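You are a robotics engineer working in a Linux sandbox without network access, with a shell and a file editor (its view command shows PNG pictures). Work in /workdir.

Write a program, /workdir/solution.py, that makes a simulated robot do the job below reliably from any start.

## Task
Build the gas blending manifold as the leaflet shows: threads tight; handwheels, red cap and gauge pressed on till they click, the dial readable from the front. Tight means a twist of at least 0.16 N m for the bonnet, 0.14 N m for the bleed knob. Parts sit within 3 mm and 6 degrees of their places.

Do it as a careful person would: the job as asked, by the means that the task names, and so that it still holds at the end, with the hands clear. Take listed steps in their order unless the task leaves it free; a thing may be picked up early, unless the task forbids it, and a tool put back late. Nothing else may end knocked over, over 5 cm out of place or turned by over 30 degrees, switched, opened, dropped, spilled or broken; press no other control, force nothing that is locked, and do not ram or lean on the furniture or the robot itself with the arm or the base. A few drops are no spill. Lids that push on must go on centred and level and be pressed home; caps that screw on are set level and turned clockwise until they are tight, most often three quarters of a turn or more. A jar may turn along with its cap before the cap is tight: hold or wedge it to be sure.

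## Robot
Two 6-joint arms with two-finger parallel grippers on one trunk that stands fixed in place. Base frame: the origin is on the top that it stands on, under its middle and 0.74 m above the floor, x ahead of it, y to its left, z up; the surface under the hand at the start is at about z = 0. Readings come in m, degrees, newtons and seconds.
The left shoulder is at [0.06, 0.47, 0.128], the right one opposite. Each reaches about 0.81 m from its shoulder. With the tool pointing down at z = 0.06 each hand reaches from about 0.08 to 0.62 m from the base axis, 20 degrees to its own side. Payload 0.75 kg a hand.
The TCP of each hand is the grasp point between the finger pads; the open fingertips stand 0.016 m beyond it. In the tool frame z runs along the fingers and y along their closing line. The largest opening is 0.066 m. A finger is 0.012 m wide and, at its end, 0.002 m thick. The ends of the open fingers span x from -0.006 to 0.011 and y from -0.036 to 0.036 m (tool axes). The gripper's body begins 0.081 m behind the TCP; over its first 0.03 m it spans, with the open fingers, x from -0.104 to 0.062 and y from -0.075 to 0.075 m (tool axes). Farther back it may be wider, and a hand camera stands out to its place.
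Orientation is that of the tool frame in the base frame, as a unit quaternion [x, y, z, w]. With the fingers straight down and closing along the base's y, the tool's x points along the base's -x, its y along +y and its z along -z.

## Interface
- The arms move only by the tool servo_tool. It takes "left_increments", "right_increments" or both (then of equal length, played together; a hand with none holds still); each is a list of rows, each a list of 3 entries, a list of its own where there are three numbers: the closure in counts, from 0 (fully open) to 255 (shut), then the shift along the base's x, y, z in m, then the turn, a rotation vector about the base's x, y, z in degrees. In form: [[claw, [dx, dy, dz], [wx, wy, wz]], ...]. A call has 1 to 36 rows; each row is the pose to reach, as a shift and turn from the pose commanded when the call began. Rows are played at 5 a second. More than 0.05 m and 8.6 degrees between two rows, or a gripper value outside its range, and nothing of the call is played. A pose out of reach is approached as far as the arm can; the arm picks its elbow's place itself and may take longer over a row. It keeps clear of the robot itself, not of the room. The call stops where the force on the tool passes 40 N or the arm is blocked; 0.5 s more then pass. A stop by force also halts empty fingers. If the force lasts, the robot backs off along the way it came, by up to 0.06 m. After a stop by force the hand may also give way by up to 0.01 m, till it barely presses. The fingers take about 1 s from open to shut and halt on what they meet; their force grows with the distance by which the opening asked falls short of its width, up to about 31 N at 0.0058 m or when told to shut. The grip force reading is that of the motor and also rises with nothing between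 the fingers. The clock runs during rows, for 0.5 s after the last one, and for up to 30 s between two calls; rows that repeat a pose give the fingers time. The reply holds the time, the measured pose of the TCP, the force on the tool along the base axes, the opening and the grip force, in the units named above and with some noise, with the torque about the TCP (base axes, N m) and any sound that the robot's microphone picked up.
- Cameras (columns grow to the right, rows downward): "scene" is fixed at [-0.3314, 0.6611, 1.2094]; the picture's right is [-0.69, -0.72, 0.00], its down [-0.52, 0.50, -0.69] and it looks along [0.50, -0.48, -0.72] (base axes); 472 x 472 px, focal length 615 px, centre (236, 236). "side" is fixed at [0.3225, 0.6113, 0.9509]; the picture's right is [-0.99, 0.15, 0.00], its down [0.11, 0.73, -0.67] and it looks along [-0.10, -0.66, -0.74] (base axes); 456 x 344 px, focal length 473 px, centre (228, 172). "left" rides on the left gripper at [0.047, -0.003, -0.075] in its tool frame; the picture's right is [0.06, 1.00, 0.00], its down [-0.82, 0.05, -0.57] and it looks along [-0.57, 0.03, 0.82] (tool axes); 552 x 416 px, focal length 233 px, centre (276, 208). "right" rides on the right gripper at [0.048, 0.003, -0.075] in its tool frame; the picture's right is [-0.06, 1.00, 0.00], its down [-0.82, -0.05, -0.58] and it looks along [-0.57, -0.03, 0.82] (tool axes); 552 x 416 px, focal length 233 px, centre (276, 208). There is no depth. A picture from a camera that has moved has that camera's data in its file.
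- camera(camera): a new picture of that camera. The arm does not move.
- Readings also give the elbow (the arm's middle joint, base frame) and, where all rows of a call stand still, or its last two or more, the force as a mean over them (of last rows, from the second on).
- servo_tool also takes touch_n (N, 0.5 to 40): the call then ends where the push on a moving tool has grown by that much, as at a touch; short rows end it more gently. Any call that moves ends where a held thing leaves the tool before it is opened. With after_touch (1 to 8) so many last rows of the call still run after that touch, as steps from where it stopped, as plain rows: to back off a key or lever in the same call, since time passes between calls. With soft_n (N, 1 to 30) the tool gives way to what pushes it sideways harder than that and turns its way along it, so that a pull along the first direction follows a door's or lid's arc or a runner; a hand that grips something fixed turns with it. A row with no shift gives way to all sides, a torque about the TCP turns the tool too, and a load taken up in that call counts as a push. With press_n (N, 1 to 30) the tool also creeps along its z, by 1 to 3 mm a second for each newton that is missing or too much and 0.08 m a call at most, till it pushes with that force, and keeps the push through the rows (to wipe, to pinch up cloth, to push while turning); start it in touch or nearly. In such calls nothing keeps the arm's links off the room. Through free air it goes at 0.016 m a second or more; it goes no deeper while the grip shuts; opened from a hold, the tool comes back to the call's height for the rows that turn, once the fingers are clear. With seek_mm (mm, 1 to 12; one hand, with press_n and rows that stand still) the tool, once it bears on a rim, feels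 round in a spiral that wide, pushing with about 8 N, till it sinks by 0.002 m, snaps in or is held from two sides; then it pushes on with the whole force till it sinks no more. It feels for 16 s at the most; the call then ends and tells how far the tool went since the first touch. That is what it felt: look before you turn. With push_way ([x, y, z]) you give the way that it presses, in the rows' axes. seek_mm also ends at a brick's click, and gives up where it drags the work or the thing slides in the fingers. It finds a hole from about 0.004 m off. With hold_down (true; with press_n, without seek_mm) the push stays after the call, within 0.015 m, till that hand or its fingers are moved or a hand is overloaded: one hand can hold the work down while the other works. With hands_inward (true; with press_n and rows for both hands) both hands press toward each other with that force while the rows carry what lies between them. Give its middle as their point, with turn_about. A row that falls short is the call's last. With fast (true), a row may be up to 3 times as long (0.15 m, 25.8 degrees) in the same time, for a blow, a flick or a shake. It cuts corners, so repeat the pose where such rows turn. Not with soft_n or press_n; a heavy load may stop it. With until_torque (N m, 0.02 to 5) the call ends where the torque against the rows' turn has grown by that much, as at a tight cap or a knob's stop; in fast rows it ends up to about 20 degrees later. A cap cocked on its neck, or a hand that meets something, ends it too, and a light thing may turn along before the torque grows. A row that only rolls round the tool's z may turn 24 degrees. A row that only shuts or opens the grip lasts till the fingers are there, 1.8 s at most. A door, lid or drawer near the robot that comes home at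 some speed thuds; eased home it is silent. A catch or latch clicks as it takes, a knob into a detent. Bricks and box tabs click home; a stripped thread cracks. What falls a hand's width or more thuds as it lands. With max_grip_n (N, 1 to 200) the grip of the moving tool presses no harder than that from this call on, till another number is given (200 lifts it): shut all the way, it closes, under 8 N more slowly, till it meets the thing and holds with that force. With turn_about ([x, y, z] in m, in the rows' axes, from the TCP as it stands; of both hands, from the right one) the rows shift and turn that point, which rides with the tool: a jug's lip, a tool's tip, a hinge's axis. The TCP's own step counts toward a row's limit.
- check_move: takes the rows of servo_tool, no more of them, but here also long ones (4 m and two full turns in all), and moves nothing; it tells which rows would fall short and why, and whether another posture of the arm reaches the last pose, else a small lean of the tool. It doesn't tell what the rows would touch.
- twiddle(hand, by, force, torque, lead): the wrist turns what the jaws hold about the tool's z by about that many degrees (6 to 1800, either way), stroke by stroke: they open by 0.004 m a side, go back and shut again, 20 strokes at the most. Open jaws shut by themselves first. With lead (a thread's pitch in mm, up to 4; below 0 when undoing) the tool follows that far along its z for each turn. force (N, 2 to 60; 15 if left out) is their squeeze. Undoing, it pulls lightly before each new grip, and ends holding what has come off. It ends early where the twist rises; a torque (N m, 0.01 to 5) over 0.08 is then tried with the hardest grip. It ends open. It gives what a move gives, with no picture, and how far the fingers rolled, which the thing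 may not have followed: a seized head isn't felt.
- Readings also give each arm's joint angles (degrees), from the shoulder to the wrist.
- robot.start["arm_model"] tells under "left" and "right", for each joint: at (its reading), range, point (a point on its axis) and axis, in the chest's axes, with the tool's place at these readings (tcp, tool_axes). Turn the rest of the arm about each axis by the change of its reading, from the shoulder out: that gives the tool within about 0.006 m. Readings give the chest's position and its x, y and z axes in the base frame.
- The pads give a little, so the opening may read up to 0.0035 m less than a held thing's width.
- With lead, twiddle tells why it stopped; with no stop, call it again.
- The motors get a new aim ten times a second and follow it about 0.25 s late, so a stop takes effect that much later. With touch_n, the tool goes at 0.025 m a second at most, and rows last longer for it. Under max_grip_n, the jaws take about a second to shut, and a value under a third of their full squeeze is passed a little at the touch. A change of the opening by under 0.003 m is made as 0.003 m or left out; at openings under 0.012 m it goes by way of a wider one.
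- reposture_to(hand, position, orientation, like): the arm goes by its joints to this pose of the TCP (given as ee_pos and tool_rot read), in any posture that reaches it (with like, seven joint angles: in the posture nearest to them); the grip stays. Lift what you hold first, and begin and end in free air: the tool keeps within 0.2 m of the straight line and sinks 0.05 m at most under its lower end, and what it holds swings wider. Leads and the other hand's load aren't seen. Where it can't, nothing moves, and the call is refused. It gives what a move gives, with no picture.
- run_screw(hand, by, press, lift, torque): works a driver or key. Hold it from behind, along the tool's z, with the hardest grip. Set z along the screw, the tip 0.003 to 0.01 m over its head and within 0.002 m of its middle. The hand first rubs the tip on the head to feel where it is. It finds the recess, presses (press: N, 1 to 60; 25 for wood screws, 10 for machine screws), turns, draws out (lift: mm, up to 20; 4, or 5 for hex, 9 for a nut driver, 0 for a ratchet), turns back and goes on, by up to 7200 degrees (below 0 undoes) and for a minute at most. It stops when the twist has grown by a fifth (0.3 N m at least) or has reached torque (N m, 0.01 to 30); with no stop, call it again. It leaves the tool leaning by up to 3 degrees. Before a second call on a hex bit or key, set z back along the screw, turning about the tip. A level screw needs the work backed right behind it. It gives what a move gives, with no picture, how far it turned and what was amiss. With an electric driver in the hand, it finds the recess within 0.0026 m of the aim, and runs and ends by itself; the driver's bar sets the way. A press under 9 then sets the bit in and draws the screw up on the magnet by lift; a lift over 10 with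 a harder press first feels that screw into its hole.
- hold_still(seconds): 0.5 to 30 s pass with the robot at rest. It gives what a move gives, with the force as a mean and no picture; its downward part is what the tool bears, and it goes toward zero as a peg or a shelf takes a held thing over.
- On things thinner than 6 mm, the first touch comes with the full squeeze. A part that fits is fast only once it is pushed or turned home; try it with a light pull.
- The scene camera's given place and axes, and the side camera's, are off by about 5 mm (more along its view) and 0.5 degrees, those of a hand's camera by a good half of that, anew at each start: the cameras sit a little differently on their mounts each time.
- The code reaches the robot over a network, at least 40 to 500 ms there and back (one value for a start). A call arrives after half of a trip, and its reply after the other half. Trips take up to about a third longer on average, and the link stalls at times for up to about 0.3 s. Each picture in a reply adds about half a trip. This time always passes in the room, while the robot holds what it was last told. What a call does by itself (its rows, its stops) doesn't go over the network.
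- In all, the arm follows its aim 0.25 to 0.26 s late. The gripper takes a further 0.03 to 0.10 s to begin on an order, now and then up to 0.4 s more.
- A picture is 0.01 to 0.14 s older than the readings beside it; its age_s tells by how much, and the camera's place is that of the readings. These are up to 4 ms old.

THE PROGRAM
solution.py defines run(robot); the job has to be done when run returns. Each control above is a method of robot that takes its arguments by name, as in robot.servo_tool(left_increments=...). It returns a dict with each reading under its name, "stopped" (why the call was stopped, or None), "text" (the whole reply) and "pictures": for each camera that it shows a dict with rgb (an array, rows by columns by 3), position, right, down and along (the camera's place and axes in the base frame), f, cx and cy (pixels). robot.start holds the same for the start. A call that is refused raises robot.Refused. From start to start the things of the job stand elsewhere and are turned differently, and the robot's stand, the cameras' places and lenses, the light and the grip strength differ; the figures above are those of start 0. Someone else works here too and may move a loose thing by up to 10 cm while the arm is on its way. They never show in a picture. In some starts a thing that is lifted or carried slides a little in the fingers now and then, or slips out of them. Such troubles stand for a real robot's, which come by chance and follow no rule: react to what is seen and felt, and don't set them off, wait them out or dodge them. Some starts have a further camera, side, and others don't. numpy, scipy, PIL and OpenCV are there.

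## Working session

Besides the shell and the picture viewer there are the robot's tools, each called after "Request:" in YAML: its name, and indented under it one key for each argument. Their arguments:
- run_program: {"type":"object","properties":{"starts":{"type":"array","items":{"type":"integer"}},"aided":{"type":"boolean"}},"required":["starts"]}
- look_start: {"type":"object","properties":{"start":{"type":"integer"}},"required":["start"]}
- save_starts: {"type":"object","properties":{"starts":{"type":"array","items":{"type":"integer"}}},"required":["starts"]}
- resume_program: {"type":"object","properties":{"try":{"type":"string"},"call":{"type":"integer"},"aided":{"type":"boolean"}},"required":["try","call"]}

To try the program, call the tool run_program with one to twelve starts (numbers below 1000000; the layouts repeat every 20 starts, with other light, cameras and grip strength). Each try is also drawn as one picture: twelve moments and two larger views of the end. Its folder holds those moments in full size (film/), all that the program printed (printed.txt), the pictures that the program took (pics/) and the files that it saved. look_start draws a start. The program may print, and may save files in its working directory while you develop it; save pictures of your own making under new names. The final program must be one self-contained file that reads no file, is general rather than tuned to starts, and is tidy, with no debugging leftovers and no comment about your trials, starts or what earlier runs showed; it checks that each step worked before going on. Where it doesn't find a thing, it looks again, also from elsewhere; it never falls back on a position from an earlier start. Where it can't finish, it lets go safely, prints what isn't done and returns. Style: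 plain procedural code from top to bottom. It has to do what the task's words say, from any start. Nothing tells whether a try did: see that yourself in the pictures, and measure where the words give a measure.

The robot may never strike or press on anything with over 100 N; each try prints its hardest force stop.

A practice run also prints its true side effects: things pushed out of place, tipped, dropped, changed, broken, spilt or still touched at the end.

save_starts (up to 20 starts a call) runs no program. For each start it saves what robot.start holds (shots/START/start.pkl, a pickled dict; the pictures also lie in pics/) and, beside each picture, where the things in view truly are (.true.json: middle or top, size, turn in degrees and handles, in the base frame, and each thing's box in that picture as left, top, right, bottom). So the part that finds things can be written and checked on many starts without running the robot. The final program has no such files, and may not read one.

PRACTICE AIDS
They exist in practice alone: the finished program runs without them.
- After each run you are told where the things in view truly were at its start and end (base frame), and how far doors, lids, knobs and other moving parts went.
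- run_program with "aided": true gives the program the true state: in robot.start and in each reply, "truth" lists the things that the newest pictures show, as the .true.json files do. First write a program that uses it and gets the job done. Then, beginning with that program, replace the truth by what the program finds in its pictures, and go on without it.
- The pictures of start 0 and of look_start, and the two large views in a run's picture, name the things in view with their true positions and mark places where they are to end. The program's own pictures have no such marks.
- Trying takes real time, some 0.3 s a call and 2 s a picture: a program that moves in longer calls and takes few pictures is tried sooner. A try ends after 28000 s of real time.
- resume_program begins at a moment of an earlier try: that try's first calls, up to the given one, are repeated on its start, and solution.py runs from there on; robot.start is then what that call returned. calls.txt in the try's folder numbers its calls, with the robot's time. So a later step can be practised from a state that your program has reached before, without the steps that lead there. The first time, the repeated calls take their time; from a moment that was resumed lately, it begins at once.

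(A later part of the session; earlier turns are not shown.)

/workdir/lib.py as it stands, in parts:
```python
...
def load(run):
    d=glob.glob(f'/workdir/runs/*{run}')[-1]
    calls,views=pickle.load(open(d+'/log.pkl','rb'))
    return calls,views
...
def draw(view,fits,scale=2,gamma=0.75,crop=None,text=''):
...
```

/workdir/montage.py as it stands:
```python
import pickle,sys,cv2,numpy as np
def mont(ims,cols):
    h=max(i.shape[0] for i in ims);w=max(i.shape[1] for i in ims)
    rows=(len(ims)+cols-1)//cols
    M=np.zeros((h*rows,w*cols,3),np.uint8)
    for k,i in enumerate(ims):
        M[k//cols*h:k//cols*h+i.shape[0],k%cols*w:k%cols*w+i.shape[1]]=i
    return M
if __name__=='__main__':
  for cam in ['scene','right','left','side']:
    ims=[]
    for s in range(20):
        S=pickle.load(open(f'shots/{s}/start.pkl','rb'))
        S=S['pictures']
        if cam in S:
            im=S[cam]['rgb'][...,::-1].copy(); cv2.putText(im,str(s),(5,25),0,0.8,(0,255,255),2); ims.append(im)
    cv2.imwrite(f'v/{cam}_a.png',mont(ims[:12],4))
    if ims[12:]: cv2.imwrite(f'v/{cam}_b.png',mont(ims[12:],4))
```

```bash
cd /workdir; sed -n 40,86p runs/034_start11/dev.txt | cut -c1-260; cat lib.py; cat t_v.py
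```

```text
[49 v18] in hand [ 1.68 -0.81  1.78 -3.4  -0.13  0.27] -193.08086493073597
[50 v18]   chose 133 of which risk 0 at [ 375.45 -573.34   23.88] yaw 90 lean -4 [ -16.    8.  123.   -5.   49. -103.] 29.4
[52 v19] sight manifold mat 0.78/244 [ 0.46 -0.78  1.86 -0.08 -0.18  0.02]
[52 v19]   fit seat 0.61/49 [ 3.95 -0.   -4.06 -0.   -0.23 -0.  ] 
[53 v19]   down [-0.03  0.68 13.87] [1.7, -0.6, 3.9] [ 0.21 -0.21] 
[54 v19]   down [0.23 0.05 4.9 ] [1.0, -1.0, 3.6] [ 0.05 -0.26] 
[55 v19]   down [-0.74  0.77  2.14] [-1.8, -0.1, 1.9] [0.03 0.09] 
[56 v19]   down [-0.8   0.79  2.  ] [-4.9, 2.0, 8.3] [-0.03  0.17] 
[58 v19]   chose 45 of which risk 0 at [237.64 101.17 103.64] yaw 73 lean 15 [73. 42. 50.  0. 73. -0.] 66
[61 v20] sight valve mat 0.73/509 [ 0.49  0.99 -0.29  0.1  -0.26  0.05]
[61 v20]   fit seat 0.18/69 [-0.28  0.38  0.   -0.    0.01  0.  ] 
[61 v20]   chose 0 of which risk 0 at [ 363.32 -573.55  209.2 ] yaw -19 lean 0 [-19.  -7. 102.  -0.  85.   0.] 66
[64 v21]   spotted [(0.68, [377.0, -578.0, 14.0], 90), (0.46, [381.0, -572.0, 14.0], 90), (0.44, [381.0, -572.0, 14.0], 90), (0.42, [376.0, -566.0, 14.0], 90), (0.41, [376.0, -579.0, 14.0], 90)]
[64 v21]   chose 0 of which risk 0 at [ 389.89 -582.02   95.6 ] yaw -19 lean 0 [-19.   3. 112.   0.  65.  -0.] 66
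[66 v22]   spotted [(0.7, [376.0, -578.0, 14.0], 90), (0.5, [379.0, -581.0, 14.0], 90), (0.4, [376.0, -580.0, 14.0], 90), (0.39, [378.0, -571.0, 14.0], 90), (0.36, [380.0, -573.0, 14.0], 90)]
[66 v22]   spotted [(0.72, [375.0, -570.0, 20.0], 82), (0.7, [376.0, -577.0, 17.0], 100), (0.69, [375.0, -578.0, 18.0], 91), (0.64, [376.0, -572.0, 18.0], 114), (0.63, [375.0, -572.0, 18.0], 113)]
[66 v22]   chose 0 of which risk 0 at [ 380.61 -549.12   91.66] yaw -99 lean 30 [  3.   4. 118. -32.  68. 117.] 66
[69 v23]   spotted [(0.36, [377.0, -581.0, 14.0], 90), (0.36, [378.0, -572.0, 14.0], 90), (0.35, [384.0, -579.0, 14.0], 90), (0.33, [376.0, -581.0, 14.0], 90), (0.32, [374.0, -572.0, 14.0], 90)]
[69 v23]   spotted [(0.41, [375.0, -569.0, 16.0], 130), (0.38, [377.0, -575.0, 20.0], 51), (0.35, [377.0, -574.0, 20.0], 52), (0.33, [383.0, -582.0, 14.0], 95), (0.24, [363.0, -583.0, 15.0], 153)]
[69 v23]   agreed [(0.58, '', 90, -90, 14), (0.51, 'P', 100, -88, 17), (0.51, 'P', 82, 91, 20), (0.5, 'P', 91, -90, 18), (0.47, '', 90, -95, 14), (0.39, '', 90, -104, 14), (0.38, '', 90, 75, 14)]
[69 v23]   spotted [(0.82, [377.0, -577.0, 9.0], 88), (0.65, [376.0, -571.0, 15.0], 111), (0.65, [376.0, -571.0, 16.0], 111), (0.62, [380.0, -575.0, 13.0], 130), (0.59, [380.0, -572.0, 14.0], 113)]
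[69 v23]   chose 0 of which risk 0 at [ 297.07 -740.91   91.68] yaw -49 lean 0 [-49.   6. 110.  -0.  64.  -0.] 66
[72 v24]   spotted [(0.43, [289.0, -729.0, 6.0], 90), (0.42, [294.0, -724.0, 6.0], 90), (0.4, [289.0, -729.0, 6.0], 90), (0.34, [286.0, -732.0, 6.0], 90), (0.34, [284.0, -723.0, 6.0], 90)]
[72 v24]   spotted [(0.43, [289.0, -729.0, 6.0], 90), (0.43, [294.0, -724.0, 6.0], 90), (0.39, [289.0, -729.0, 6.0], 89), (0.33, [281.0, -745.0, 8.0], 130), (0.29, [273.0, -728.0, 8.0], 109)]
[72 v24]   chose 0 of which risk 0 at [ 308.79 -530.55  209.2 ] yaw -14 lean 0 [-14. -19. 114.  -0.  86.   0.] 66
[75 v25]   spotted [(0.53, [353.0, -743.0, 6.0], 90), (0.5, [359.0, -740.0, 6.0], 90), (0.47, [274.0, -400.0, 6.0], 90), (0.46, [251.0, -721.0, 6.0], 90), (0.46, [281.0, -400.0, 6.0], 90)]
[75 v25]   chose 0 of which risk 0 at [ 362.98 -752.42   87.6 ] yaw -43 lean 0 [-43.  15.  97.  -0.  68.  -0.] 66
[77 v26]   spotted [(0.26, [343.0, -750.0, 6.0], 90), (0.25, [345.0, -754.0, 6.0], 90), (0.25, [339.0, -744.0, 6.0], 90), (0.21, [339.0, -758.0, 6.0], 90), (0.2, [356.0, -750.0, 6.0], 90)]
[77 v26]   spotted [(0.31, [346.0, -758.0, 8.0], 130), (0.3, [345.0, -755.0, 9.0], 150), (0.29, [344.0, -753.0, 9.0], 130), (0.29, [345.0, -755.0, 7.0], 150), (0.28, [346.0, -758.0, 8.0], 151)]
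[77 v26]   chose 0 of which risk 0 at [ 371.44 -563.15  183.82] yaw -17 lean 0 [-17.  -6. 105.   0.  81.   0.] 66
[80 v27] sight manifold mat 0.88/394 [ 0.64  0.39  1.45 -0.12 -0.33  0.03]
[80 v27]   chose 45 of which risk 0 at [ 376.91 -585.92   25.77] yaw 90 lean 47 [ -40.   28.  105.   34.   83. -145.] 29.4
[82 v28] sight manifold mat 0.74/369 [-0.61 -0.41  1.97 -0.25 -0.12 -0.18]
[82 v28]   fit seat 0.73/89 [-0.24 -0.68  0.45 -0.   -0.01 -0.22] 
[84 v29] sight manifold mat 0.60/216 [ 0.17 -5.83  2.05  0.43 -0.2  -0.09]
Mishap: the green wheel is not where it was.
[86 v29]   chose 0 of which risk 0 at [ 335.95 -597.96   99.8 ] yaw -25 lean 0 [-25.  -5. 121.  -0.  64.   0.] 66
[88 v30] sight manifold mat 0.79/235 [ 0.07  6.2   1.23 -0.15 -0.49  0.3 ]
[88 v30]   fit green wheel 0.73/94 [-0.44  0.15 -0.   -0.   -0.02  0.  ] 
[88 v30]   chose 0 of which risk 0 at [ 370.95 -562.29  184.27] yaw -17 lean 0 [-17.  -6. 105.  -0.  81.  -0.] 66
[91 v31] sight manifold mat 0.87/408 [ 0.07 -0.34  1.18 -0.12 -0.33 -0.03]
[91 v31]   chose 43 of which risk 0 at [ 375.78 -585.78   25.77] yaw 90 lean 47 [ -40.   27.  106.   34.   83. -146.] 29.4
[93 v32] sight manifold mat 0.73/374 [ 0.23 -0.34  1.99 -0.24 -0.12 -0.19]
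[93 v32]   fit seat 0.73/89 [-0.06  0.08 -0.01 -0.    0.02  0.36] 
[95 v33] sight manifold mat 0.62/217 [-0.16 -5.9   2.02  0.4  -0.19 -0.07]
Mishap: the green wheel is not where it was.
[97 v33]   chose 0 of which risk 0 at [ 336.05 -598.08   99.8 ] yaw -25 lean 0 [-25.  -5. 121.  -0.  64.  -0.] 66
import glob,pickle,sys
for f in sorted(glob.glob('/workdir/src/[a-y]_*.py')): exec(compile(open(f).read(),f,'exec'))
DEV=SimpleNamespace(verbose=False,shares=[],views=[]);note=lambda *a:None;keep_fit=lambda *a:None
from montage import mont
np.set_printoptions(precision=2,suppress=True,linewidth=180)
def load(run):
    d=glob.glob(f'/workdir/runs/*{run}')[-1]
    calls,views=pickle.load(open(d+'/log.pkl','rb'))
    return calls,views
def revive(v):
    v['smooth']=cv2.GaussianBlur(v['rgb'].astype(np.float32),(0,0),0.7);v['free']=np.ones(v['rgb'].shape[:2],np.uint8);v['load']=[];v['screens']=moved(hand_screens(v['opening']),inv(v['lens']));return v
def draw(view,fits,scale=2,gamma=0.75,crop=None,text=''):
    im=(255*(view['rgb'][...,::-1]/255.)**gamma).astype(np.uint8)
    im=cv2.resize(im,None,fx=scale,fy=scale,interpolation=cv2.INTER_CUBIC)
    for f in fits:
        l=f['line'] if 'line' in f else f
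        hit=f.get('hit',np.ones(len(l['points'])))
        for p,h in zip(pixels(view,l['points']),hit):
            cv2.circle(im,tuple(np.round(((p+.5)*scale-.5)*8).astype(int).tolist()),4 if scale<3 else 7,(0,255,0) if h>0.4 else (255,0,255),-1,cv2.LINE_AA,3)
    if crop is not None:
        c=((np.array(crop[:2])+.5)*scale).astype(int); r=int(crop[2]*scale)
        im=cv2.copyMakeBorder(im,r,r,r,r,cv2.BORDER_CONSTANT); c=np.clip(c,0,[im.shape[1]-2*r,im.shape[0]-2*r]); im=im[c[1]:c[1]+2*r,c[0]:c[0]+2*r]
    im=im[::-1,::-1].copy(); cv2.putText(im,text,(4,16),0,0.5,(0,255,255),1,cv2.LINE_AA)
    return im
def show(run,idx,cols=4,scale=4,r=55,fits=True,at=(3.7,0,22),out='v/a.png',gamma=0.75):
    calls,views=load(run); ims=[]
    for i in idx:
        v=views[i]; c=pixels(v,carry(inv(v['lens']),at))
        ims.append(draw(v,v['fits'] if fits else [],scale,gamma,crop=(*c,r),text=f"{i} n{v['n']}"))
    cv2.imwrite(out,mont(ims,cols))

def load_rig(run,name):
    d=pickle.load(open(glob.glob(f'/workdir/runs/*{run}')[-1]+f'/cp_{name}.pkl','rb'))
    rig=SimpleNamespace(**d); rig.bare={'block':block_shape(),'leaflet':leaflet_shape(),**{n:mat_shape(*m) for n,m in MATS.items()}}
    for p in rig.parts:
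        if not hasattr(p,'stray'): p.stray=False; p.last_rest=(p.holder,p.pose)
    return rig
from lib import *
def crop(run,i,p,r=40,scale=4,fits=False):
    calls,views=CACHE.setdefault(run,None) or CACHE.__setitem__(run,load(run)) or CACHE[run]
    v=views[i]; c=pixels(v,carry(inv(v['camera']),p))
    return draw(v,v['fits'] if fits else [],scale,0.8,crop=(*c,r),text=f"{run[-2:]} v{i}")
CACHE={}
if __name__=='__main__':
    ims=[crop('033_start11',i,(246,85,14)) for i in (11,12,13,35)]
    ims+=[crop('033_start7',i,(304,-8,22)) for i in (38,40,44,45)]
    ims+=[crop('033_start1',i,(325,35,14)) for i in (23,24,26)]+[crop('033_start1',27,(325,35,14))]
    ims+=[crop('033_start1',i,(302,-264,70),fits=f) for i,f in ((29,0),(30,0),(30,1),(42,0))]
    cv2.imwrite('v/a.png',mont(ims,4))
```

```bash
cd /workdir; for s in 7 14; do echo "== $s"; grep -n "Mishap\|agreed\|SABOT\|=====\|in hand\|BLOCKED\|PASSED\|closed" runs/034_start$s/dev.txt | cut -c1-200 | head -40; done
```

```text
== 7
3:[14 v6] ===== seat t 28.7
12:[22] t=44.4 closed pos [249.31  40.75  36.02] F [0.04, -0.39, -0.2] M [-0.09, 0.04, -0.02] w 11.1 28.3 
14:[23 v10] in hand [ 1.04  0.   -0.17 -0.    0.25  0.11] 69.57245910919585
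15:[27 v10] SABOTAGE [  8.39 -34.8    0.  ]
17:Mishap: dropped.
29:[38 v14]   agreed [(0.65, '', 0, -75, 21), (0.56, '', 0, -103, 21), (0.53, 'P', 130, -34, 16), (0.52, '', 180, 15, 14), (0.52, 'P', 132, -37, 16), (0.51, 'P', 28, 138, 19), (0.48, 'P', 1, -46, 23)]
38:[47] t=103.5 closed pos [262.23   6.36  34.71] F [-1.24, -3.11, -0.55] M [-0.07, -0.02, 0.03] w 11.1 28.1 
40:[48 v18] in hand [ 1.56 -0.01  1.59 -0.   -0.34 -0.29] 67.07293979702064
53:[60 v20] PASSED seat 0 [ 0.16  0.4  51.27]
56:[63 v21] ===== stem t 123.7
65:[72] t=138.7 closed pos [307.13 -13.83  41.42] F [-0.2, -0.79, 0.33] M [-0.1, 0.1, 0.01] w 7.6 27.9 
67:[73 v25] in hand [ 0.29 -0.   -0.82 -0.   -0.06 -0.08] 61.66646429526148
68:[77 v25] SABOTAGE [   7.47 -130.97    0.  ]
70:Mishap: dropped.
82:[88 v29]   agreed [(0.45, '', 96, 86, 17), (0.45, '', 96, 87, 17), (0.43, 'P', 91, 84, 18), (0.41, 'P', 128, 73, 21), (0.4, 'P', 92, 85, 17), (0.38, '', 96, -104, 17), (0.37, '', 96, 89, 17)]
89:[94 v31]   agreed [(0.47, '', 96, 88, 17), (0.44, '', 96, 88, 17), (0.41, 'P', 29, -107, 29), (0.4, '', 0, 46, 31), (0.4, 'P', 78, -11, 16), (0.38, 'P', 10, 88, 30), (0.38, '', 0, 20, 31)]
106:[108 v36]   agreed [(0.47, '', 96, 88, 17), (0.44, '', 0, -61, 31), (0.44, 'P', 130, 112, 21), (0.42, '', 96, -109, 17), (0.41, 'P', 26, -176, 26), (0.41, '', 96, 88, 17), (0.41, '', 96, 89, 17)]
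115:[116 v39]   agreed [(0.47, '', 96, 86, 17), (0.47, '', 96, 85, 6), (0.45, 'P', 134, 75, 22), (0.44, 'P', 131, 99, 20), (0.43, '', 96, -11, 17), (0.43, '', 96, 86, 17), (0.42, '', 96, 80, 17)]
122:[122 v41]   agreed [(0.45, '', 96, 85, 17), (0.42, 'P', 51, -112, 26), (0.41, 'P', 12, -134, 32), (0.41, '', 96, -93, 17), (0.4, '', 96, -73, 17), (0.4, '', 96, -92, 17), (0.39, '', 96, -90, 17)]
129:[128 v43]   agreed [(0.45, '', 96, 61, 17), (0.44, 'P', 110, -93, 26), (0.44, 'P', 92, 83, 25), (0.43, 'P', 25, -112, 29), (0.43, '', 96, 79, 17), (0.42, '', 96, 86, 6), (0.42, 'P', 31, -100, 30)]
139:[136 v46]   agreed [(0.45, '', 96, 86, 17), (0.42, '', 0, -97, 31), (0.41, '', 96, 87, 17), (0.41, '', 0, -96, 31), (0.4, '', 96, -93, 17), (0.4, 'P', 94, 85, 17), (0.4, 'P', 7, -51, 31)]
146:[142 v48]   agreed [(0.44, '', 96, 90, 17), (0.44, '', 96, 86, 17), (0.4, '', 96, -102, 17), (0.38, '', 96, -103, 17), (0.37, 'P', 91, 81, 24), (0.37, '', 96, 89, 17), (0.37, 'P', 30, -121, 31)]
156:[150 v51]   agreed [(0.44, 'P', 8, -101, 22), (0.44, 'P', 10, -132, 22), (0.38, 'P', 29, -69, 21), (0.38, '', 0, 159, 28), (0.37, 'P', 30, -122, 23), (0.37, 'P', 131, 151, 19), (0.36, 'P', 132, 13
163:[156 v53]   agreed [(0.48, '', 0, 64, 31), (0.46, '', 96, -1, 17), (0.44, '', 96, 89, 17), (0.42, 'P', 130, 3, 22), (0.41, '', 96, 92, 17), (0.41, '', 96, 74, 17), (0.41, 'P', 25, -105, 30)]
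173:[164 v56]   agreed [(0.46, '', 96, 87, 17), (0.45, 'P', 128, 75, 22), (0.44, '', 96, 168, 17), (0.43, 'P', 130, 128, 20), (0.43, '', 96, -2, 17), (0.42, '', 96, 90, 17), (0.41, '', 96, 167, 17)]
183:[172 v59]   agreed [(0.36, '', 96, -90, 17), (0.36, '', 96, -89, 17), (0.35, '', 96, -76, 17), (0.34, '', 96, 75, 6), (0.34, '', 96, -89, 17), (0.33, 'P', 109, -89, 19), (0.33, '', 96, -94, 17)]
191:[178 v61]   agreed [(0.36, 'P', 108, -91, 20), (0.36, '', 96, -94, 17), (0.35, '', 96, 84, 17), (0.35, 'P', 91, 83, 25), (0.35, '', 96, 81, 17), (0.34, '', 96, -95, 17), (0.34, '', 96, 85, 17)]
203:[188 v65]   agreed [(0.38, 'P', 127, -79, 59), (0.35, 'P', 112, -94, 56), (0.35, '', 96, -103, 17), (0.33, '', 96, 175, 17), (0.29, '', 96, -77, 17), (0.28, '', 96, -94, 53), (0.28, '', 96, -93, 5
228:[207 v73]   agreed [(0.57, '', 96, 81, 17), (0.55, '', 96, 83, 17), (0.49, '', 96, 80, 17), (0.48, '', 96, 84, 17), (0.43, 'P', 87, 81, 9), (0.43, 'P', 69, 78, 12), (0.43, '', 96, 89, 6)]
237:[216] t=883.8 closed pos [ 361.58 -349.33   29.95] F [-0.91, -0.55, -0.16] M [0.03, 0.05, -0.04] w 0.0 22.5 
238:Mishap: the stem was not gripped.
253:[231 v81]   agreed [(0.38, '', 96, 81, 17), (0.37, '', 96, 86, 17), (0.36, '', 96, -92, 17), (0.36, '', 96, 84, 17), (0.36, '', 96, 80, 17), (0.36, '', 96, 84, 17), (0.35, 'P', 109, 78, 24)]
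260:[237 v83]   agreed [(0.35, '', 96, -89, 6), (0.34, 'P', 125, -88, 26), (0.34, '', 96, 78, 17), (0.32, 'P', 109, -93, 25), (0.32, 'P', 90, 83, 25), (0.31, '', 96, -87, 17), (0.31, '', 96, 77, 17)]
== 14
3:[14 v6] ===== seat t 27.3
12:[22] t=42.2 closed pos [260.08  31.6   35.79] F [-1.75, -3.0, -0.21] M [-0.13, 0.02, 0.05] w 11.1 33.1 
14:[23 v10] in hand [ 3.3  -0.04  0.61 -0.   -0.29 -0.74] 70.10487013592305
15:[27 v10] SABOTAGE [  2.34  -1.2  -40.14]
17:Mishap: dropped.
29:[39 v14]   agreed [(0.51, '', 90, 23, 6), (0.49, 'P', 87, 23, 10), (0.48, 'P', 118, -164, 6), (0.44, 'P', 115, -162, 5), (0.44, '', 90, -158, 6), (0.43, 'P', 69, 18, 10), (0.43, 'P', 116, -163, 4)]
61:[68] t=228.5 closed pos [208.04  15.58  17.92] F [3.4, 6.2, 2.43] M [-0.3, -0.01, 0.09] w 10.7 33.2 
63:[69 v25] in hand [-0.85  0.   -2.04 -0.   -0.66 -0.31] -179.68776221366358
83:[91 v30]   agreed [(0.62, '', 90, 0, 14), (0.62, '', 90, -1, 14), (0.61, '', 90, -2, 14), (0.59, 'P', 93, -2, 15), (0.59, 'P', 92, 0, 15), (0.58, '', 90, 180, 14), (0.57, '', 90, 179, 14)]
94:[103] t=306.4 closed pos [353.93  35.01  25.94] F [2.13, 3.91, -1.58] M [0.22, -0.12, 0.01] w 10.7 32.9 
96:[104 v34] in hand [-3.07  0.03 -0.82 -0.   -0.35 -0.51] -179.4910960317865
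117:[126 v39]   agreed [(0.56, '', 90, 90, 14), (0.55, '', 90, -89, 14), (0.52, 'P', 100, -88, 13), (0.5, 'P', 100, -87, 13), (0.49, 'P', 88, -90, 14), (0.43, 'P', 72, 94, 16), (0.4, '', 90, 102, 14)]
132:[140] t=428.5 closed pos [ 394.37 -598.13   25.83] F [0.73, -0.07, -0.2] M [-0.06, 0.03, 0.04] w 10.7 33.2 
134:[141 v45] in hand [-0.57  0.    0.36  0.    0.13 -0.14] -179.86237764553522
155:[164 v50]   agreed [(0.47, '', 90, 91, 14), (0.34, '', 90, -106, 14), (0.33, 'P', 51, -96, 17), (0.32, '', 90, 63, 14), (0.31, 'P', 108, 88, 12), (0.26, '', 90, -180, 14), (0.25, 'P', 73, -92, 15)
174:[181 v56]   agreed [(0.44, '', 90, -44, 6), (0.43, '', 90, -43, 6), (0.42, '', 90, -46, 6), (0.4, '', 90, -139, 6), (0.39, '', 90, -134, 6), (0.39, '', 90, 139, 6), (0.37, '', 90, -53, 6)]
187:[192 v60]   agreed [(0.24, '', 90, -86, 53), (0.23, '', 90, 3, 53), (0.23, 'P', 107, 91, 59), (0.22, '', 90, 3, 53), (0.22, '', 90, -87, 53), (0.21, '', 90, 93, 53), (0.21, '', 90, 93, 53)]
199:[202] t=694.9 closed pos [ 365.46 -596.73   24.24] F [1.35, -0.03, -0.33] M [-0.08, -0.02, 0.09] w 10.7 32.7 
201:[203 v65] in hand [-0.4  -0.   -1.16  0.   -0.09  0.07] -180.07532009558935
221:[225 v70]   agreed [(0.36, '', 90, 79, 14), (0.26, '', 90, -164, 14), (0.26, 'P', 112, 87, 13), (0.26, '', 90, 167, 14), (0.25, '', 90, 1, 14), (0.24, 'P', 120, 84, 16), (0.22, '', 90, -13, 14)]
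```

```bash
cd /workdir; sed -n 50,140p runs/034_start14/dev.txt | grep -v spotted | cut -c1-220
```

```text
[57 v21]   chose 0 of which risk 0 at [191.8    2.85 175.81] yaw 74 lean 0 [74. 27. 61.  0. 92.  0.] 66
[59 v22] sight valve mat 0.66/664 [ 0.07  0.63  0.61  0.01 -0.57 -0.02]
[59 v22]   chose 53 of which risk 0 at [209.26  14.94  18.69] yaw -157 lean 26 [  66.   53.   50.   18.   97. -138.] 29.4
[61 v23] sight valve mat 0.74/117 [-0.42 -0.93 -1.92  0.37 -0.42 -0.21]
[61 v23]   fit seat 0.62/89 [-0.81  2.79  0.13 -0.    0.48  0.48] 
[63 v24] sight valve mat 0.65/121 [-0.14  0.18 -2.67  0.31 -0.69  0.  ]
[63 v24]   fit seat 0.62/89 [-0.21 -0.38  0.16 -0.03  0.24 -1.09] 
[64 v24]    at [ 0.4  -0.26  2.16  0.21 -0.16 -0.15]
[65 v24]    at [-0.62 -0.08  1.41  0.28 -0.03 -0.26]
[66 v24]    at [-0.62 -0.08  1.41  0.28 -0.03 -0.26]
[68] t=228.5 closed pos [208.04  15.58  17.92] F [3.4, 6.2, 2.43] M [-0.3, -0.01, 0.09] w 10.7 33.2 
[69 v25]   fit seat 0.57/54 [ 1.01 -0.    0.4   0.   -0.41 -0.  ] 
[69 v25] in hand [-0.85  0.   -2.04 -0.   -0.66 -0.31] -179.68776221366358
[70 v25]   chose 119 of which risk 0 at [344.57  33.01  27.75] yaw 0 lean 25 [ 68.  45.  62. -26.  65.  78.] 29.4
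[73 v26] sight valve mat 0.69/265 [-0.14  1.51  0.5   0.29 -0.51  0.53]
[73 v26]   fit seat 0.38/53 [-0.43 -0.    0.14  0.   -1.19 -0.  ] 
[74 v26]   down [-1.27  0.28 10.66] [0.8, 0.3, 2.7] [-0.08  0.25] 
[75 v26]   down [-0.82  0.45  4.77] [1.2, 3.1, 3.4] [0.12 0.05] 
[76 v26]   down [-0.6  -0.16  2.93] [0.4, 2.3, 3.5] [0.2  0.07] 
[77 v26]   down [-0.5  -0.37 -0.31] [-0.9, 0.5, 3.7] [ 0.08 -0.05] 
[78 v26]   down [ 0.89  0.89 -0.81] [1.0, 4.7, 8.2] [ 0.4  -0.47] 
[80 v26]   chose 0 of which risk 0 at [268.99  49.27 102.8 ] yaw 68 lean 0 [68. 47. 41.  0. 93. -0.] 66
[83 v27] sight valve mat 0.67/631 [ 0.7  -0.32 -0.3   0.18 -0.55 -0.18]
[83 v27]   fit seat 0.26/66 [ 0.99  0.22  0.   -0.01  0.    0.  ] 
[83 v27]   chose 45 of which risk 0 at [317.3  -23.52 198.63] yaw 60 lean 15 [60. 21. 68. -0. 76.  0.] 66
[86 v28]   chose 45 of which risk 0 at [357.6   25.79  96.45] yaw 59 lean 15 [59. 37. 61.  0. 67. -0.] 66
[88 v29]   chose 0 of which risk 0 at [324.11  44.2   92.02] yaw -20 lean 30 [ 73.  52.  37. -30.  92.  92.] 66
[91 v30]   agreed [(0.62, '', 90, 0, 14), (0.62, '', 90, -1, 14), (0.61, '', 90, -2, 14), (0.59, 'P', 93, -2, 15), (0.59, 'P', 92, 0, 15), (0.58, '', 90, 180, 14), (0.57, '', 90, 179, 14)]
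[91 v30]   chose 45 of which risk 0 at [321.99  -7.85 176.76] yaw 60 lean 15 [60. 25. 67.  0. 74. -0.] 66
[94 v31] sight valve mat 0.70/909 [ 0.56 -0.21  0.61  0.27 -0.48 -0.1 ]
[94 v31]   chose 120 of which risk 0 at [355.78  34.27  24.68] yaw 180 lean -13 [  64.   50.   51.  -12.   74. -113.] 29.4
[96 v32] sight valve mat 0.64/378 [-0.62  0.54  0.06  0.21 -0.8   0.06]
[96 v32]   fit seat 0.54/83 [-0.5   0.1  -0.26  0.   -0.05 -0.75] 
[98 v33] sight valve mat 0.73/322 [-0.3  -0.04  0.18  0.23 -0.73  0.04]
[98 v33]   fit seat 0.66/73 [-0.62 -0.31 -0.49  0.   -0.09 -1.68] 
[99 v33]    at [-0.68 -0.59  1.16 -0.05 -0.23  0.25]
[100 v33]    at [-0.31  0.11  1.02  0.34 -0.23 -0.03]
[101 v33]    at [ 0.18 -0.11  1.12  0.36 -0.23 -0.15]
[103] t=306.4 closed pos [353.93  35.01  25.94] F [2.13, 3.91, -1.58] M [0.22, -0.12, 0.01] w 10.7 32.9 
[104 v34]   fit seat 0.70/36 [ 0.36 -0.   -1.44  0.   -0.05 -0.  ] 
[104 v34] in hand [-3.07  0.03 -0.82 -0.   -0.35 -0.51] -179.4910960317865
[105 v34]   chose 133 of which risk 0 at [ 393.35 -603.79   27.79] yaw 90 lean -13 [-15.  10. 119. -17.  49. -93.] 29.4
[107 v35] sight manifold mat 0.82/200 [ 0.54  1.76 -1.72  0.17 -0.24  0.21]
[107 v35]   fit seat 0.71/36 [ 0.05  0.    2.59 -0.    1.17  0.  ] 
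[108 v35]   down [-1.08 -0.85 19.4 ] [1.7, -0.3, 3.9] [-0.55 -0.03] 
[109 v35]   down [-1.36  0.17  6.94] [1.8, 0.1, 3.3] [0.06 0.09] 
[110 v35]   down [-1.02  0.21  4.84] [0.5, -0.5, 2.8] [-0.    0.13] 
[111 v35]   down [-0.62 -0.37  2.79] [2.4, -1.0, 3.0] [0.1  0.06] 
[112 v35]   down [-0.71 -0.34  0.34] [0.9, 0.0, 3.1] [ 0.21 -0.05] 
[113 v35]   down [-0.44 -0.35  0.08] [-1.5, 0.1, 9.4] [-0.27  0.12] 
[115 v35]   chose 0 of which risk 0 at [269.35  49.23 102.8 ] yaw 68 lean 0 [68. 47. 40. -0. 93. -0.] 66
[118 v36] sight valve mat 0.70/572 [ 0.29  0.25 -0.48  0.07 -0.75 -0.2 ]
[118 v36]   fit seat 0.24/66 [ 0.56  0.46  0.   -0.01  0.01  0.  ] 
[118 v36]   chose 0 of which risk 0 at [ 381.56 -600.11  209.2 ] yaw -22 lean 0 [-22.  -2.  96.   0.  86.  -0.] 66
[121 v37]   chose 0 of which risk 0 at [ 406.41 -604.62   95.6 ] yaw -21 lean 0 [-21.   7. 107.   0.  66.   0.] 66
[123 v38]   chose 0 of which risk 0 at [ 398.85 -571.21   91.64] yaw -101 lean 30 [ -0.   8. 113. -32.  69. 115.] 66
[126 v39]   agreed [(0.56, '', 90, 90, 14), (0.55, '', 90, -89, 14), (0.52, 'P', 100, -88, 13), (0.5, 'P', 100, -87, 13), (0.49, 'P', 88, -90, 14), (0.43, 'P', 72, 94, 16), (0.4, '', 90, 102, 14)]
[126 v39]   chose 0 of which risk 0 at [ 316.59 -610.55  209.2 ] yaw -29 lean 0 [-29. -13. 107.  -0.  85.   0.] 66
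[129 v40]   chose 0 of which risk 0 at [ 339.01 -633.91   95.6 ] yaw -30 lean 0 [-30.  -1. 117.   0.  64.  -0.] 66
[131 v41]   chose 0 of which risk 0 at [ 388.74 -610.51  183.8 ] yaw -23 lean 0 [-23.   0.  98.  -0.  82.   0.] 66
[134 v42] sight manifold mat 0.92/311 [-0.74 -0.66 -2.01  0.25 -0.23 -0.18]
[134 v42]   chose 70 of which risk 0 at [ 392.54 -598.94   26.29] yaw -90 lean 11 [-15.  10. 119. -14.  49.  84.] 29.4
[136 v43] sight manifold mat 0.78/192 [ 0.75  1.48 -1.69 -0.17 -0.23  0.13]
[136 v43]   fit seat 0.56/88 [-0.52 -0.82  0.35  0.02 -0.15  1.07] 
[138 v44] sight manifold mat 0.78/148 [-0.32  0.21 -1.78 -0.02 -0.4  -0.09]
[138 v44]   fit seat 0.73/34 [-0.02 -0.23  0.44 -0.02  0.05 -1.39] 
[139 v44]    at [ 0.33 -0.45  0.94 -0.13  0.14  0.22]
[140] t=428.5 closed pos [ 394.37 -598.13   25.83] F [0.73, -0.07, -0.2] M [-0.06, 0.03, 0.04] w 10.7 33.2 
[141 v45]   fit seat 0.32/52 [ 0.25  0.    0.16 -0.   -0.05  0.  ] 
[141 v45] in hand [-0.57  0.    0.36  0.    0.13 -0.14] -179.86237764553522
[142 v45]   chose 104 of which risk 0 at [ 363.6  -604.16   26.82] yaw 90 lean 11 [ -30.   11.  118.   12.   57. -126.] 29.4
[145 v46] sight manifold mat 0.57/208 [-0.1  -1.   -2.12 -0.14 -0.15 -0.03]
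[145 v46]   fit seat 0.48/52 [ 0.67  0.   -0.24 -0.    0.45  0.  ] 
[146 v46]   down [ 0.04 -1.09 16.43] [2.0, -0.8, 3.5] [-0.02 -0.15] 
[147 v46]   down [-0.28 -0.66  5.53] [1.3, -1.1, 3.5] [-0.02  0.07] 
[148 v46]   down [-0.75 -0.55  3.73] [1.3, -1.3, 2.9] [ 0.02 -0.1 ] 
```

```bash
cd /workdir; cat > t51.py <<'E'
from lib import *
calls,views=load('034_start11')
ims=[draw(views[i],views[i]['fits'],2,0.8,text=f'v{i}') for i in (27,28,29,30)]
cv2.imwrite('v/a.png',mont(ims,2))
E
python t51.py; diff -r src_032 src | grep -v "^[0-9]" | cut -c1-170 | head -150
```

```text
diff -r src_032/d_arm.py src/d_arm.py
< RANGES = np.array([(-170, 170), (-100, 68), (24, 172), (-150, 150), (14, 122), (-165, 165)])
---
> RANGES = np.array([(-170, 75), (-100, 68), (24, 172), (-150, 150), (14, 122), (-165, 165)])
>         rig.slack = -SAG
>         if "out of reach" in reply["text"] and np.abs(rig.slack).max() > 2.5:
>             rig.slack = -SAG
>             raise OutOfReach("the arm fell short of a pose")
diff -r src_032/g_plan.py src/g_plan.py
> 
> 
> def look_at(rig, name, focus, distance):
>     """A picture of a point of the block or a mat, and the pose of that thing in it."""
>     view = overlook(rig, carry(rig.places[name], focus), distance)
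>     place = locate(rig, view, name, focus, (6, 3, 2))
>     return rediscover(rig, name) if place is None else (view, place)
diff -r src_032/h_find.py src/h_find.py
<     """A copy of a picture in which the edges of the block, the mats and the known parts do not count."""
---
>     """A copy of a picture in which the known parts and the edges of the other known things do not count."""
<     for name in "block", *MATS:
<         for s in moved(thing_shape(rig, name), inv(view["camera"]) @ rig.places[name]):
---
>     for name, place in rig.places.items():
>         for s in moved(thing_shape(rig, name), inv(view["camera"]) @ place):
<             if s["radius"] < 40 and len(at) > 2:
---
>             if s["radius"] < 40 and (name == "block" or s["group"] is not None) and len(at) > 2:
< def open_table(rig, point, margin):
<     """Whether a point of the table is near neither the arm's base nor, by more than a margin, under the leaflet."""
---
> def open_table(rig, point, margin=0.0):
>     """Whether a point lies clear of the arm's base and, give or take a margin, of the leaflet."""
<             and leaflet_room(rig, point + (-margin, 0, 3)) > 0)
---
>             and leaflet_room(rig, np.array([point[0] + 8 - margin, point[1], 3])) > 0)
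> 
> 
> def plausible(part, share, pose):
>     """The share of a lost part's outline that was found at a pose, less a doubt that grows with the distance."""
>     return share - np.linalg.norm((pose - part.pose)[:2, 3]) / 2500
<         if not open_table(rig, point, 0):
---
>         if not open_table(rig, point):
<     return sorted(found, key=lambda hit: -hit[0])
---
>     found = [(share, pose) for share, pose in found if open_table(rig, carry(pose, (0, 0, MIDDLES[part.kind])))]
>     return sorted(found, key=lambda hit: -plausible(part, *hit))
<             share, _, pose = max(hits, key=lambda hit: hit[0] - hit[1])
<             point = carry(pose, (0, 0, MIDDLES[part.kind]))
---
>             share, _, pose = max(hits, key=lambda hit: hit[0] - hit[1], default=(0.0, 0.0, None))
<                 return 0.0, pose
---
>                 return 0.0, None
>             point = carry(pose, (0, 0, MIDDLES[part.kind]))
<     return max(shares), poses[np.argmax(shares)][1]
---
>     pose = poses[np.argmax(shares)][1]
>     return plausible(part, max(shares), pose), pose
<     cells = [cell for cell in cells if open_table(rig, cell, 30)]
---
>     cells = [cell for cell in cells if open_table(rig, cell, 38)]
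<     checked, best, needed = [], (0.0, None), 0.62
---
>     checked, best, needed = [], (0.0, None), 0.58
<             needed = max(0.5, needed - 0.04)
---
>             needed = max(0.46, needed - 0.04)
<     if best[0] < 0.45:
---
>     if best[0] < 0.38:
<         view = overlook(rig, carry(rig.places[name] @ pocket, (0, 0, MIDDLES[part.kind])), 160)
<         place = locate(rig, view, name, pocket[:3, 3], (6, 3, 2))
<         place = rig.places[name] if place is None else place
---
>         view, place = look_at(rig, name, carry(pocket, (0, 0, MIDDLES[part.kind])), 160)
diff -r src_032/i_hand.py src/i_hand.py
<     middle = carry(spot, (0, 0, MIDDLES[kind]))
---
>     middle = carry(spot, (0, 0, MIDDLES[kind] + 2.5 * (kind == "seat" and slant(spot) < 160)))
<     name, focus = part.holder, part.pose[:3, 3]
<     view = overlook(rig, carry(rig.places[name], focus), 250)
<     place = locate(rig, view, name, focus, (6, 3, 2))
<     if place is None:
<         view, place = rediscover(rig, name)
<     check_loose_parts(rig, view, name, place)
---
>     view, place = look_at(rig, part.holder, part.pose[:3, 3], 250)
>     check_loose_parts(rig, view, part.holder, place)
>             if seen is not None:
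>                 part.pockets.pop(name, None)
>         if part.holder == "hand" and part.fallen:
>             set_down(rig, part)
<         set_down(rig, part)
diff -r src_032/z_dev.py src/z_dev.py
<             if time.time() - DEV.t0 > 4200: raise RuntimeError('dev time cap')
---
>             if time.time() - DEV.t0 > 2400: raise RuntimeError('dev time cap')
<         dump(); _print(_out[-1][-150:] if _out else '', 'real time', round(time.time() - DEV.t0))
---
>         dump(); _print(_out[-1][-260:] if _out else '', 'real time', round(time.time() - DEV.t0))
```

View /workdir/v/a.png

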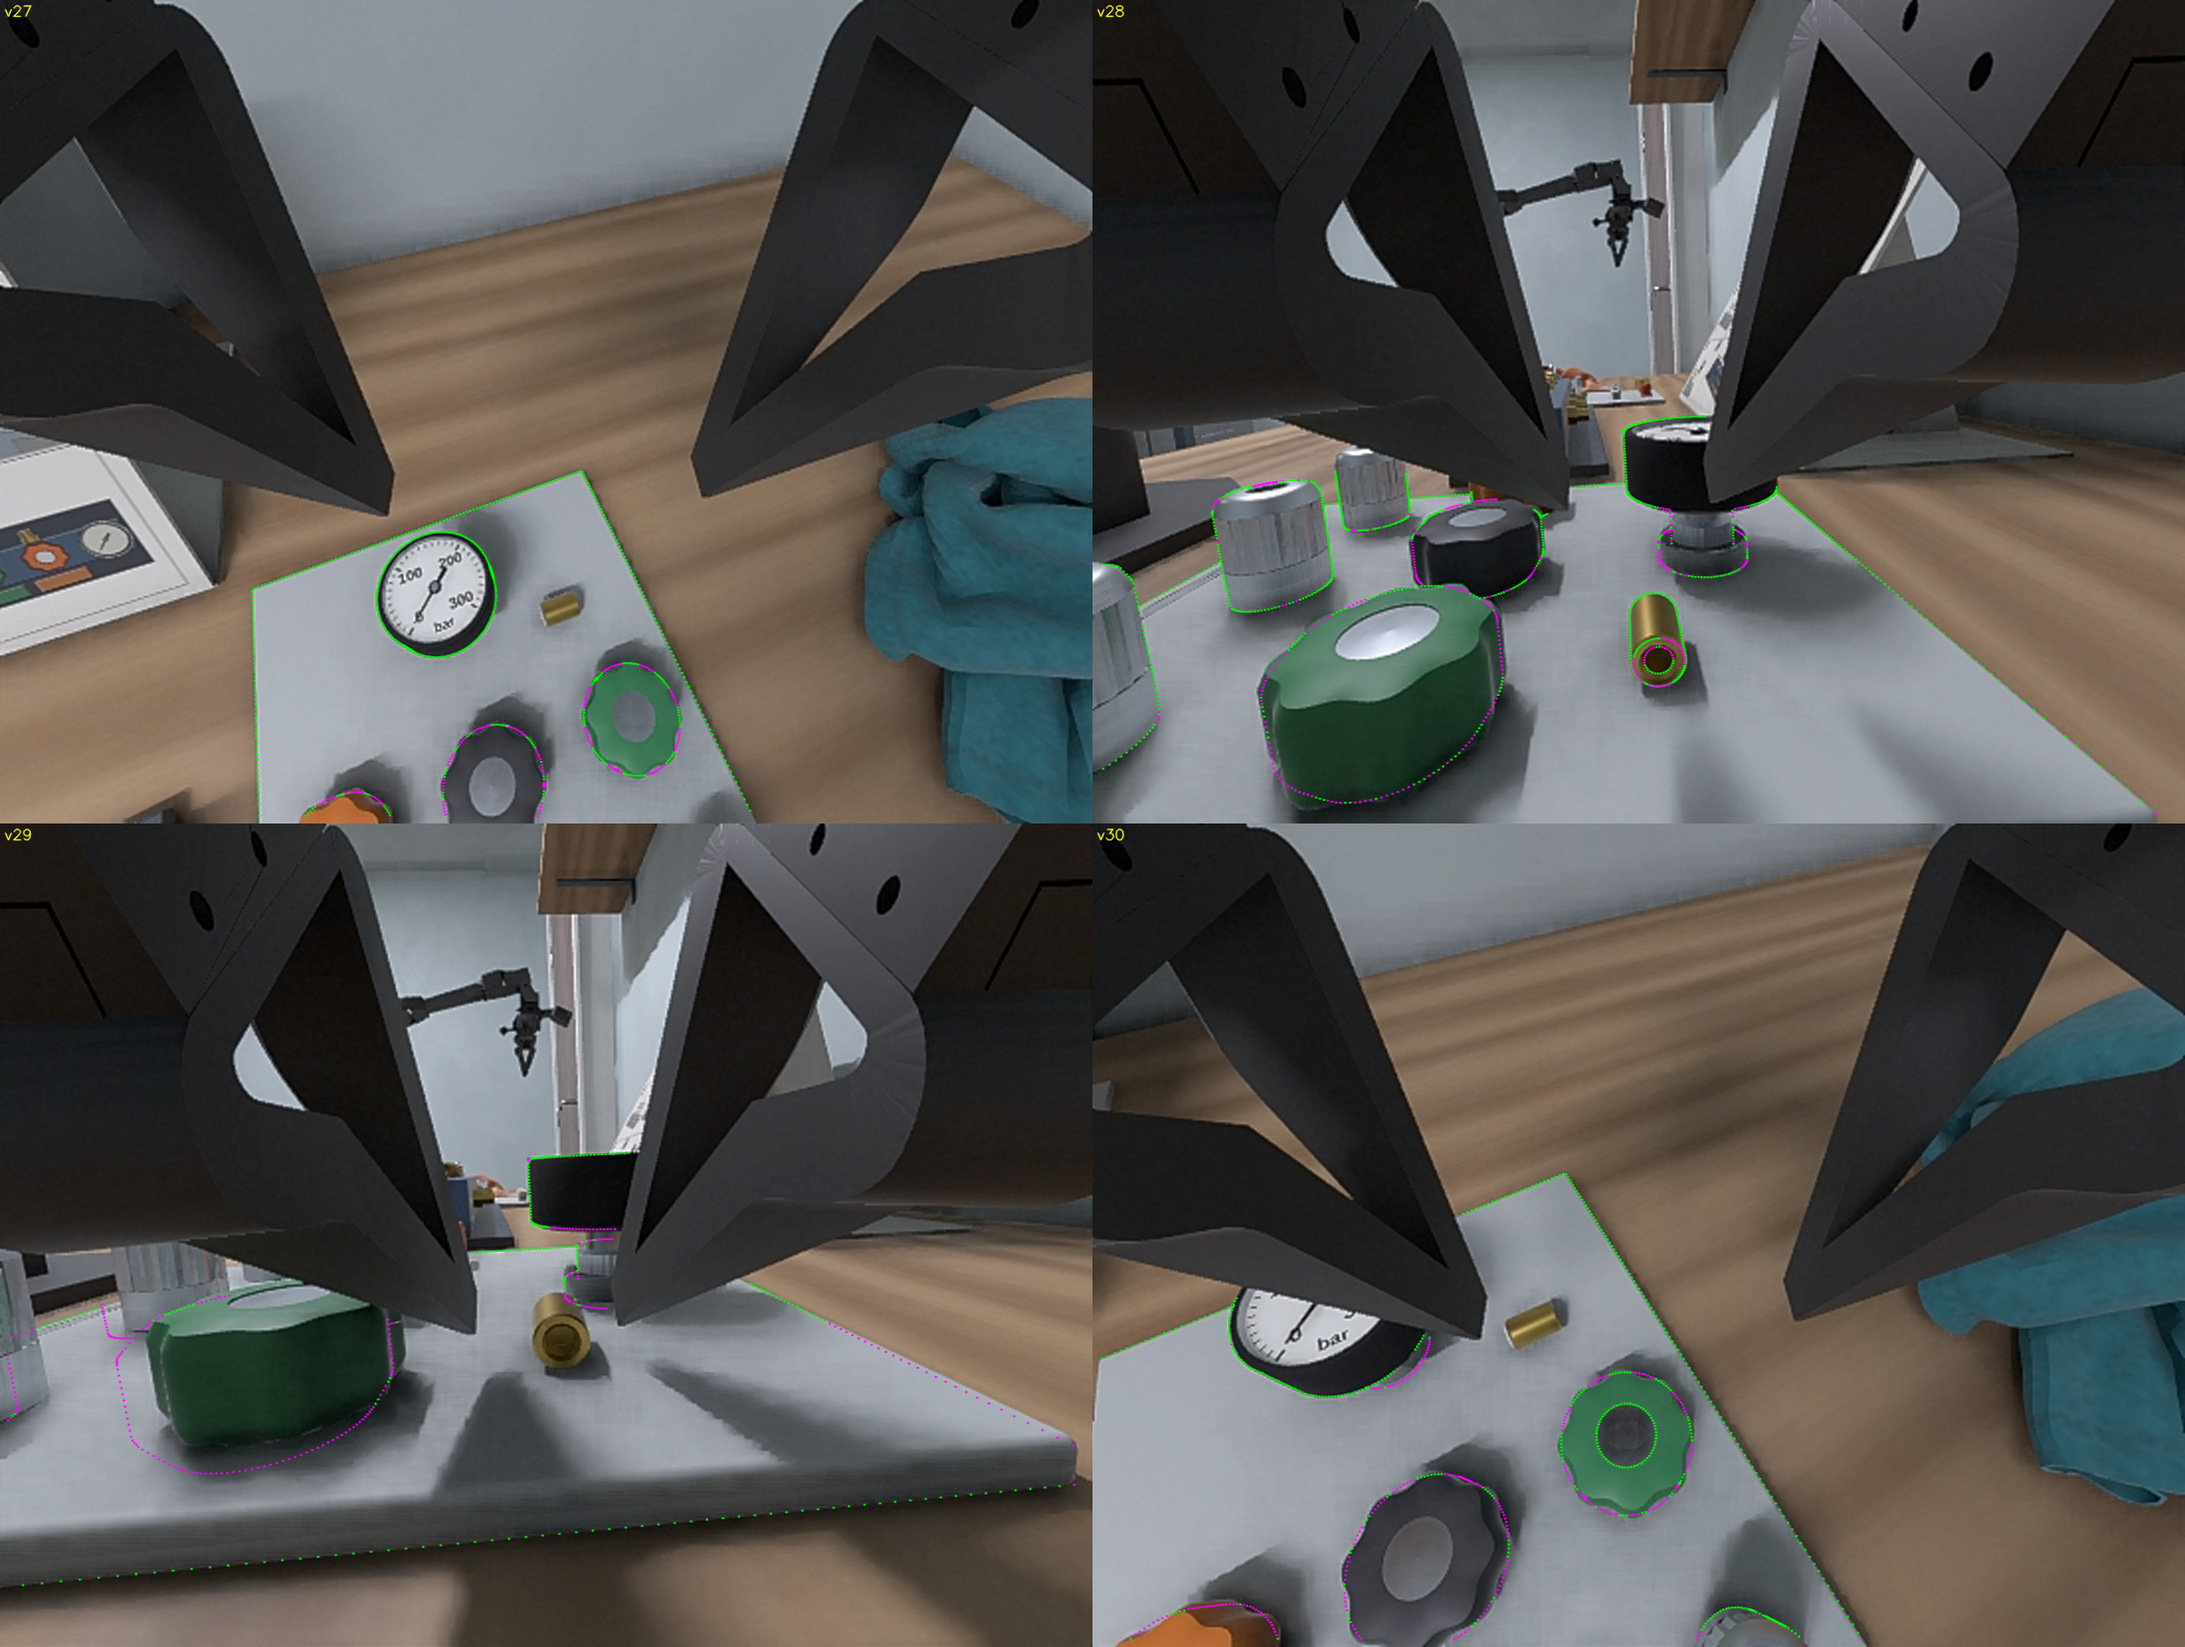

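```bash
cd /workdir; ls runs | awk -F_ '{print $1}' | uniq -c | tr '\n' ' '; echo; for d in runs/0*; do f=$d/dev.txt; [ -f $f ] || f=$d/printed.txt; if ! grep -q SABOT $f; then n=$(grep -c "=====" $f); m=$(grep "Mishap\|slipped" $f | cut -c1-60 | sort | uniq -c | tr '\n' ';' | tr -s ' '); [ -n "$m" ] && echo "$d steps=$n $m"; fi; done | cut -c1-260
```

```text
      1 002       1 003       1 004       6 005       2 006       3 007       1 008       1 009       2 010       1 011       1 012       1 013       1 014       1 015       1 016       1 017       2 018       1 019       3 020       8 021       2 022       2 023       4 024       5 025       5 026       6 027       4 028       4 029       6 030       2 031       6 032       4 033       4 034 
runs/025_start17 steps=18  1 Trying again: the gauge slipped out of the fingers.;
runs/025_start19 steps=18  1 Trying again: the gauge slipped out of the fingers.;
runs/026_start19 steps=2  7 Mishap: a pose is out of reach.; 1 Mishap: the knob is not where it was.;
runs/026_start4 steps=2  7 Mishap: a pose is out of reach.; 1 Mishap: the knob is not where it was.;
runs/030_start22 steps=13  1 Mishap: the arm was stopped: stopped in row 7 (right hand): ;
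runs/030_start23 steps=17  2 Mishap: a move was refused (row 1 steps farther than a row c; 1 Mishap: the cap does not click.; 1 Mishap: the cap lies where the hand cannot get at it.; 1 Mishap: the cap slipped out of the fingers.;
runs/032_start27 steps=18  1 Mishap: the arm was stopped: stopped in row 5 (right hand): ; 1 Mishap: the arm was stopped: stopped in row 6 (right hand): ;
runs/032_start28 steps=17  1 Mishap: the cap is not where it was.;
```

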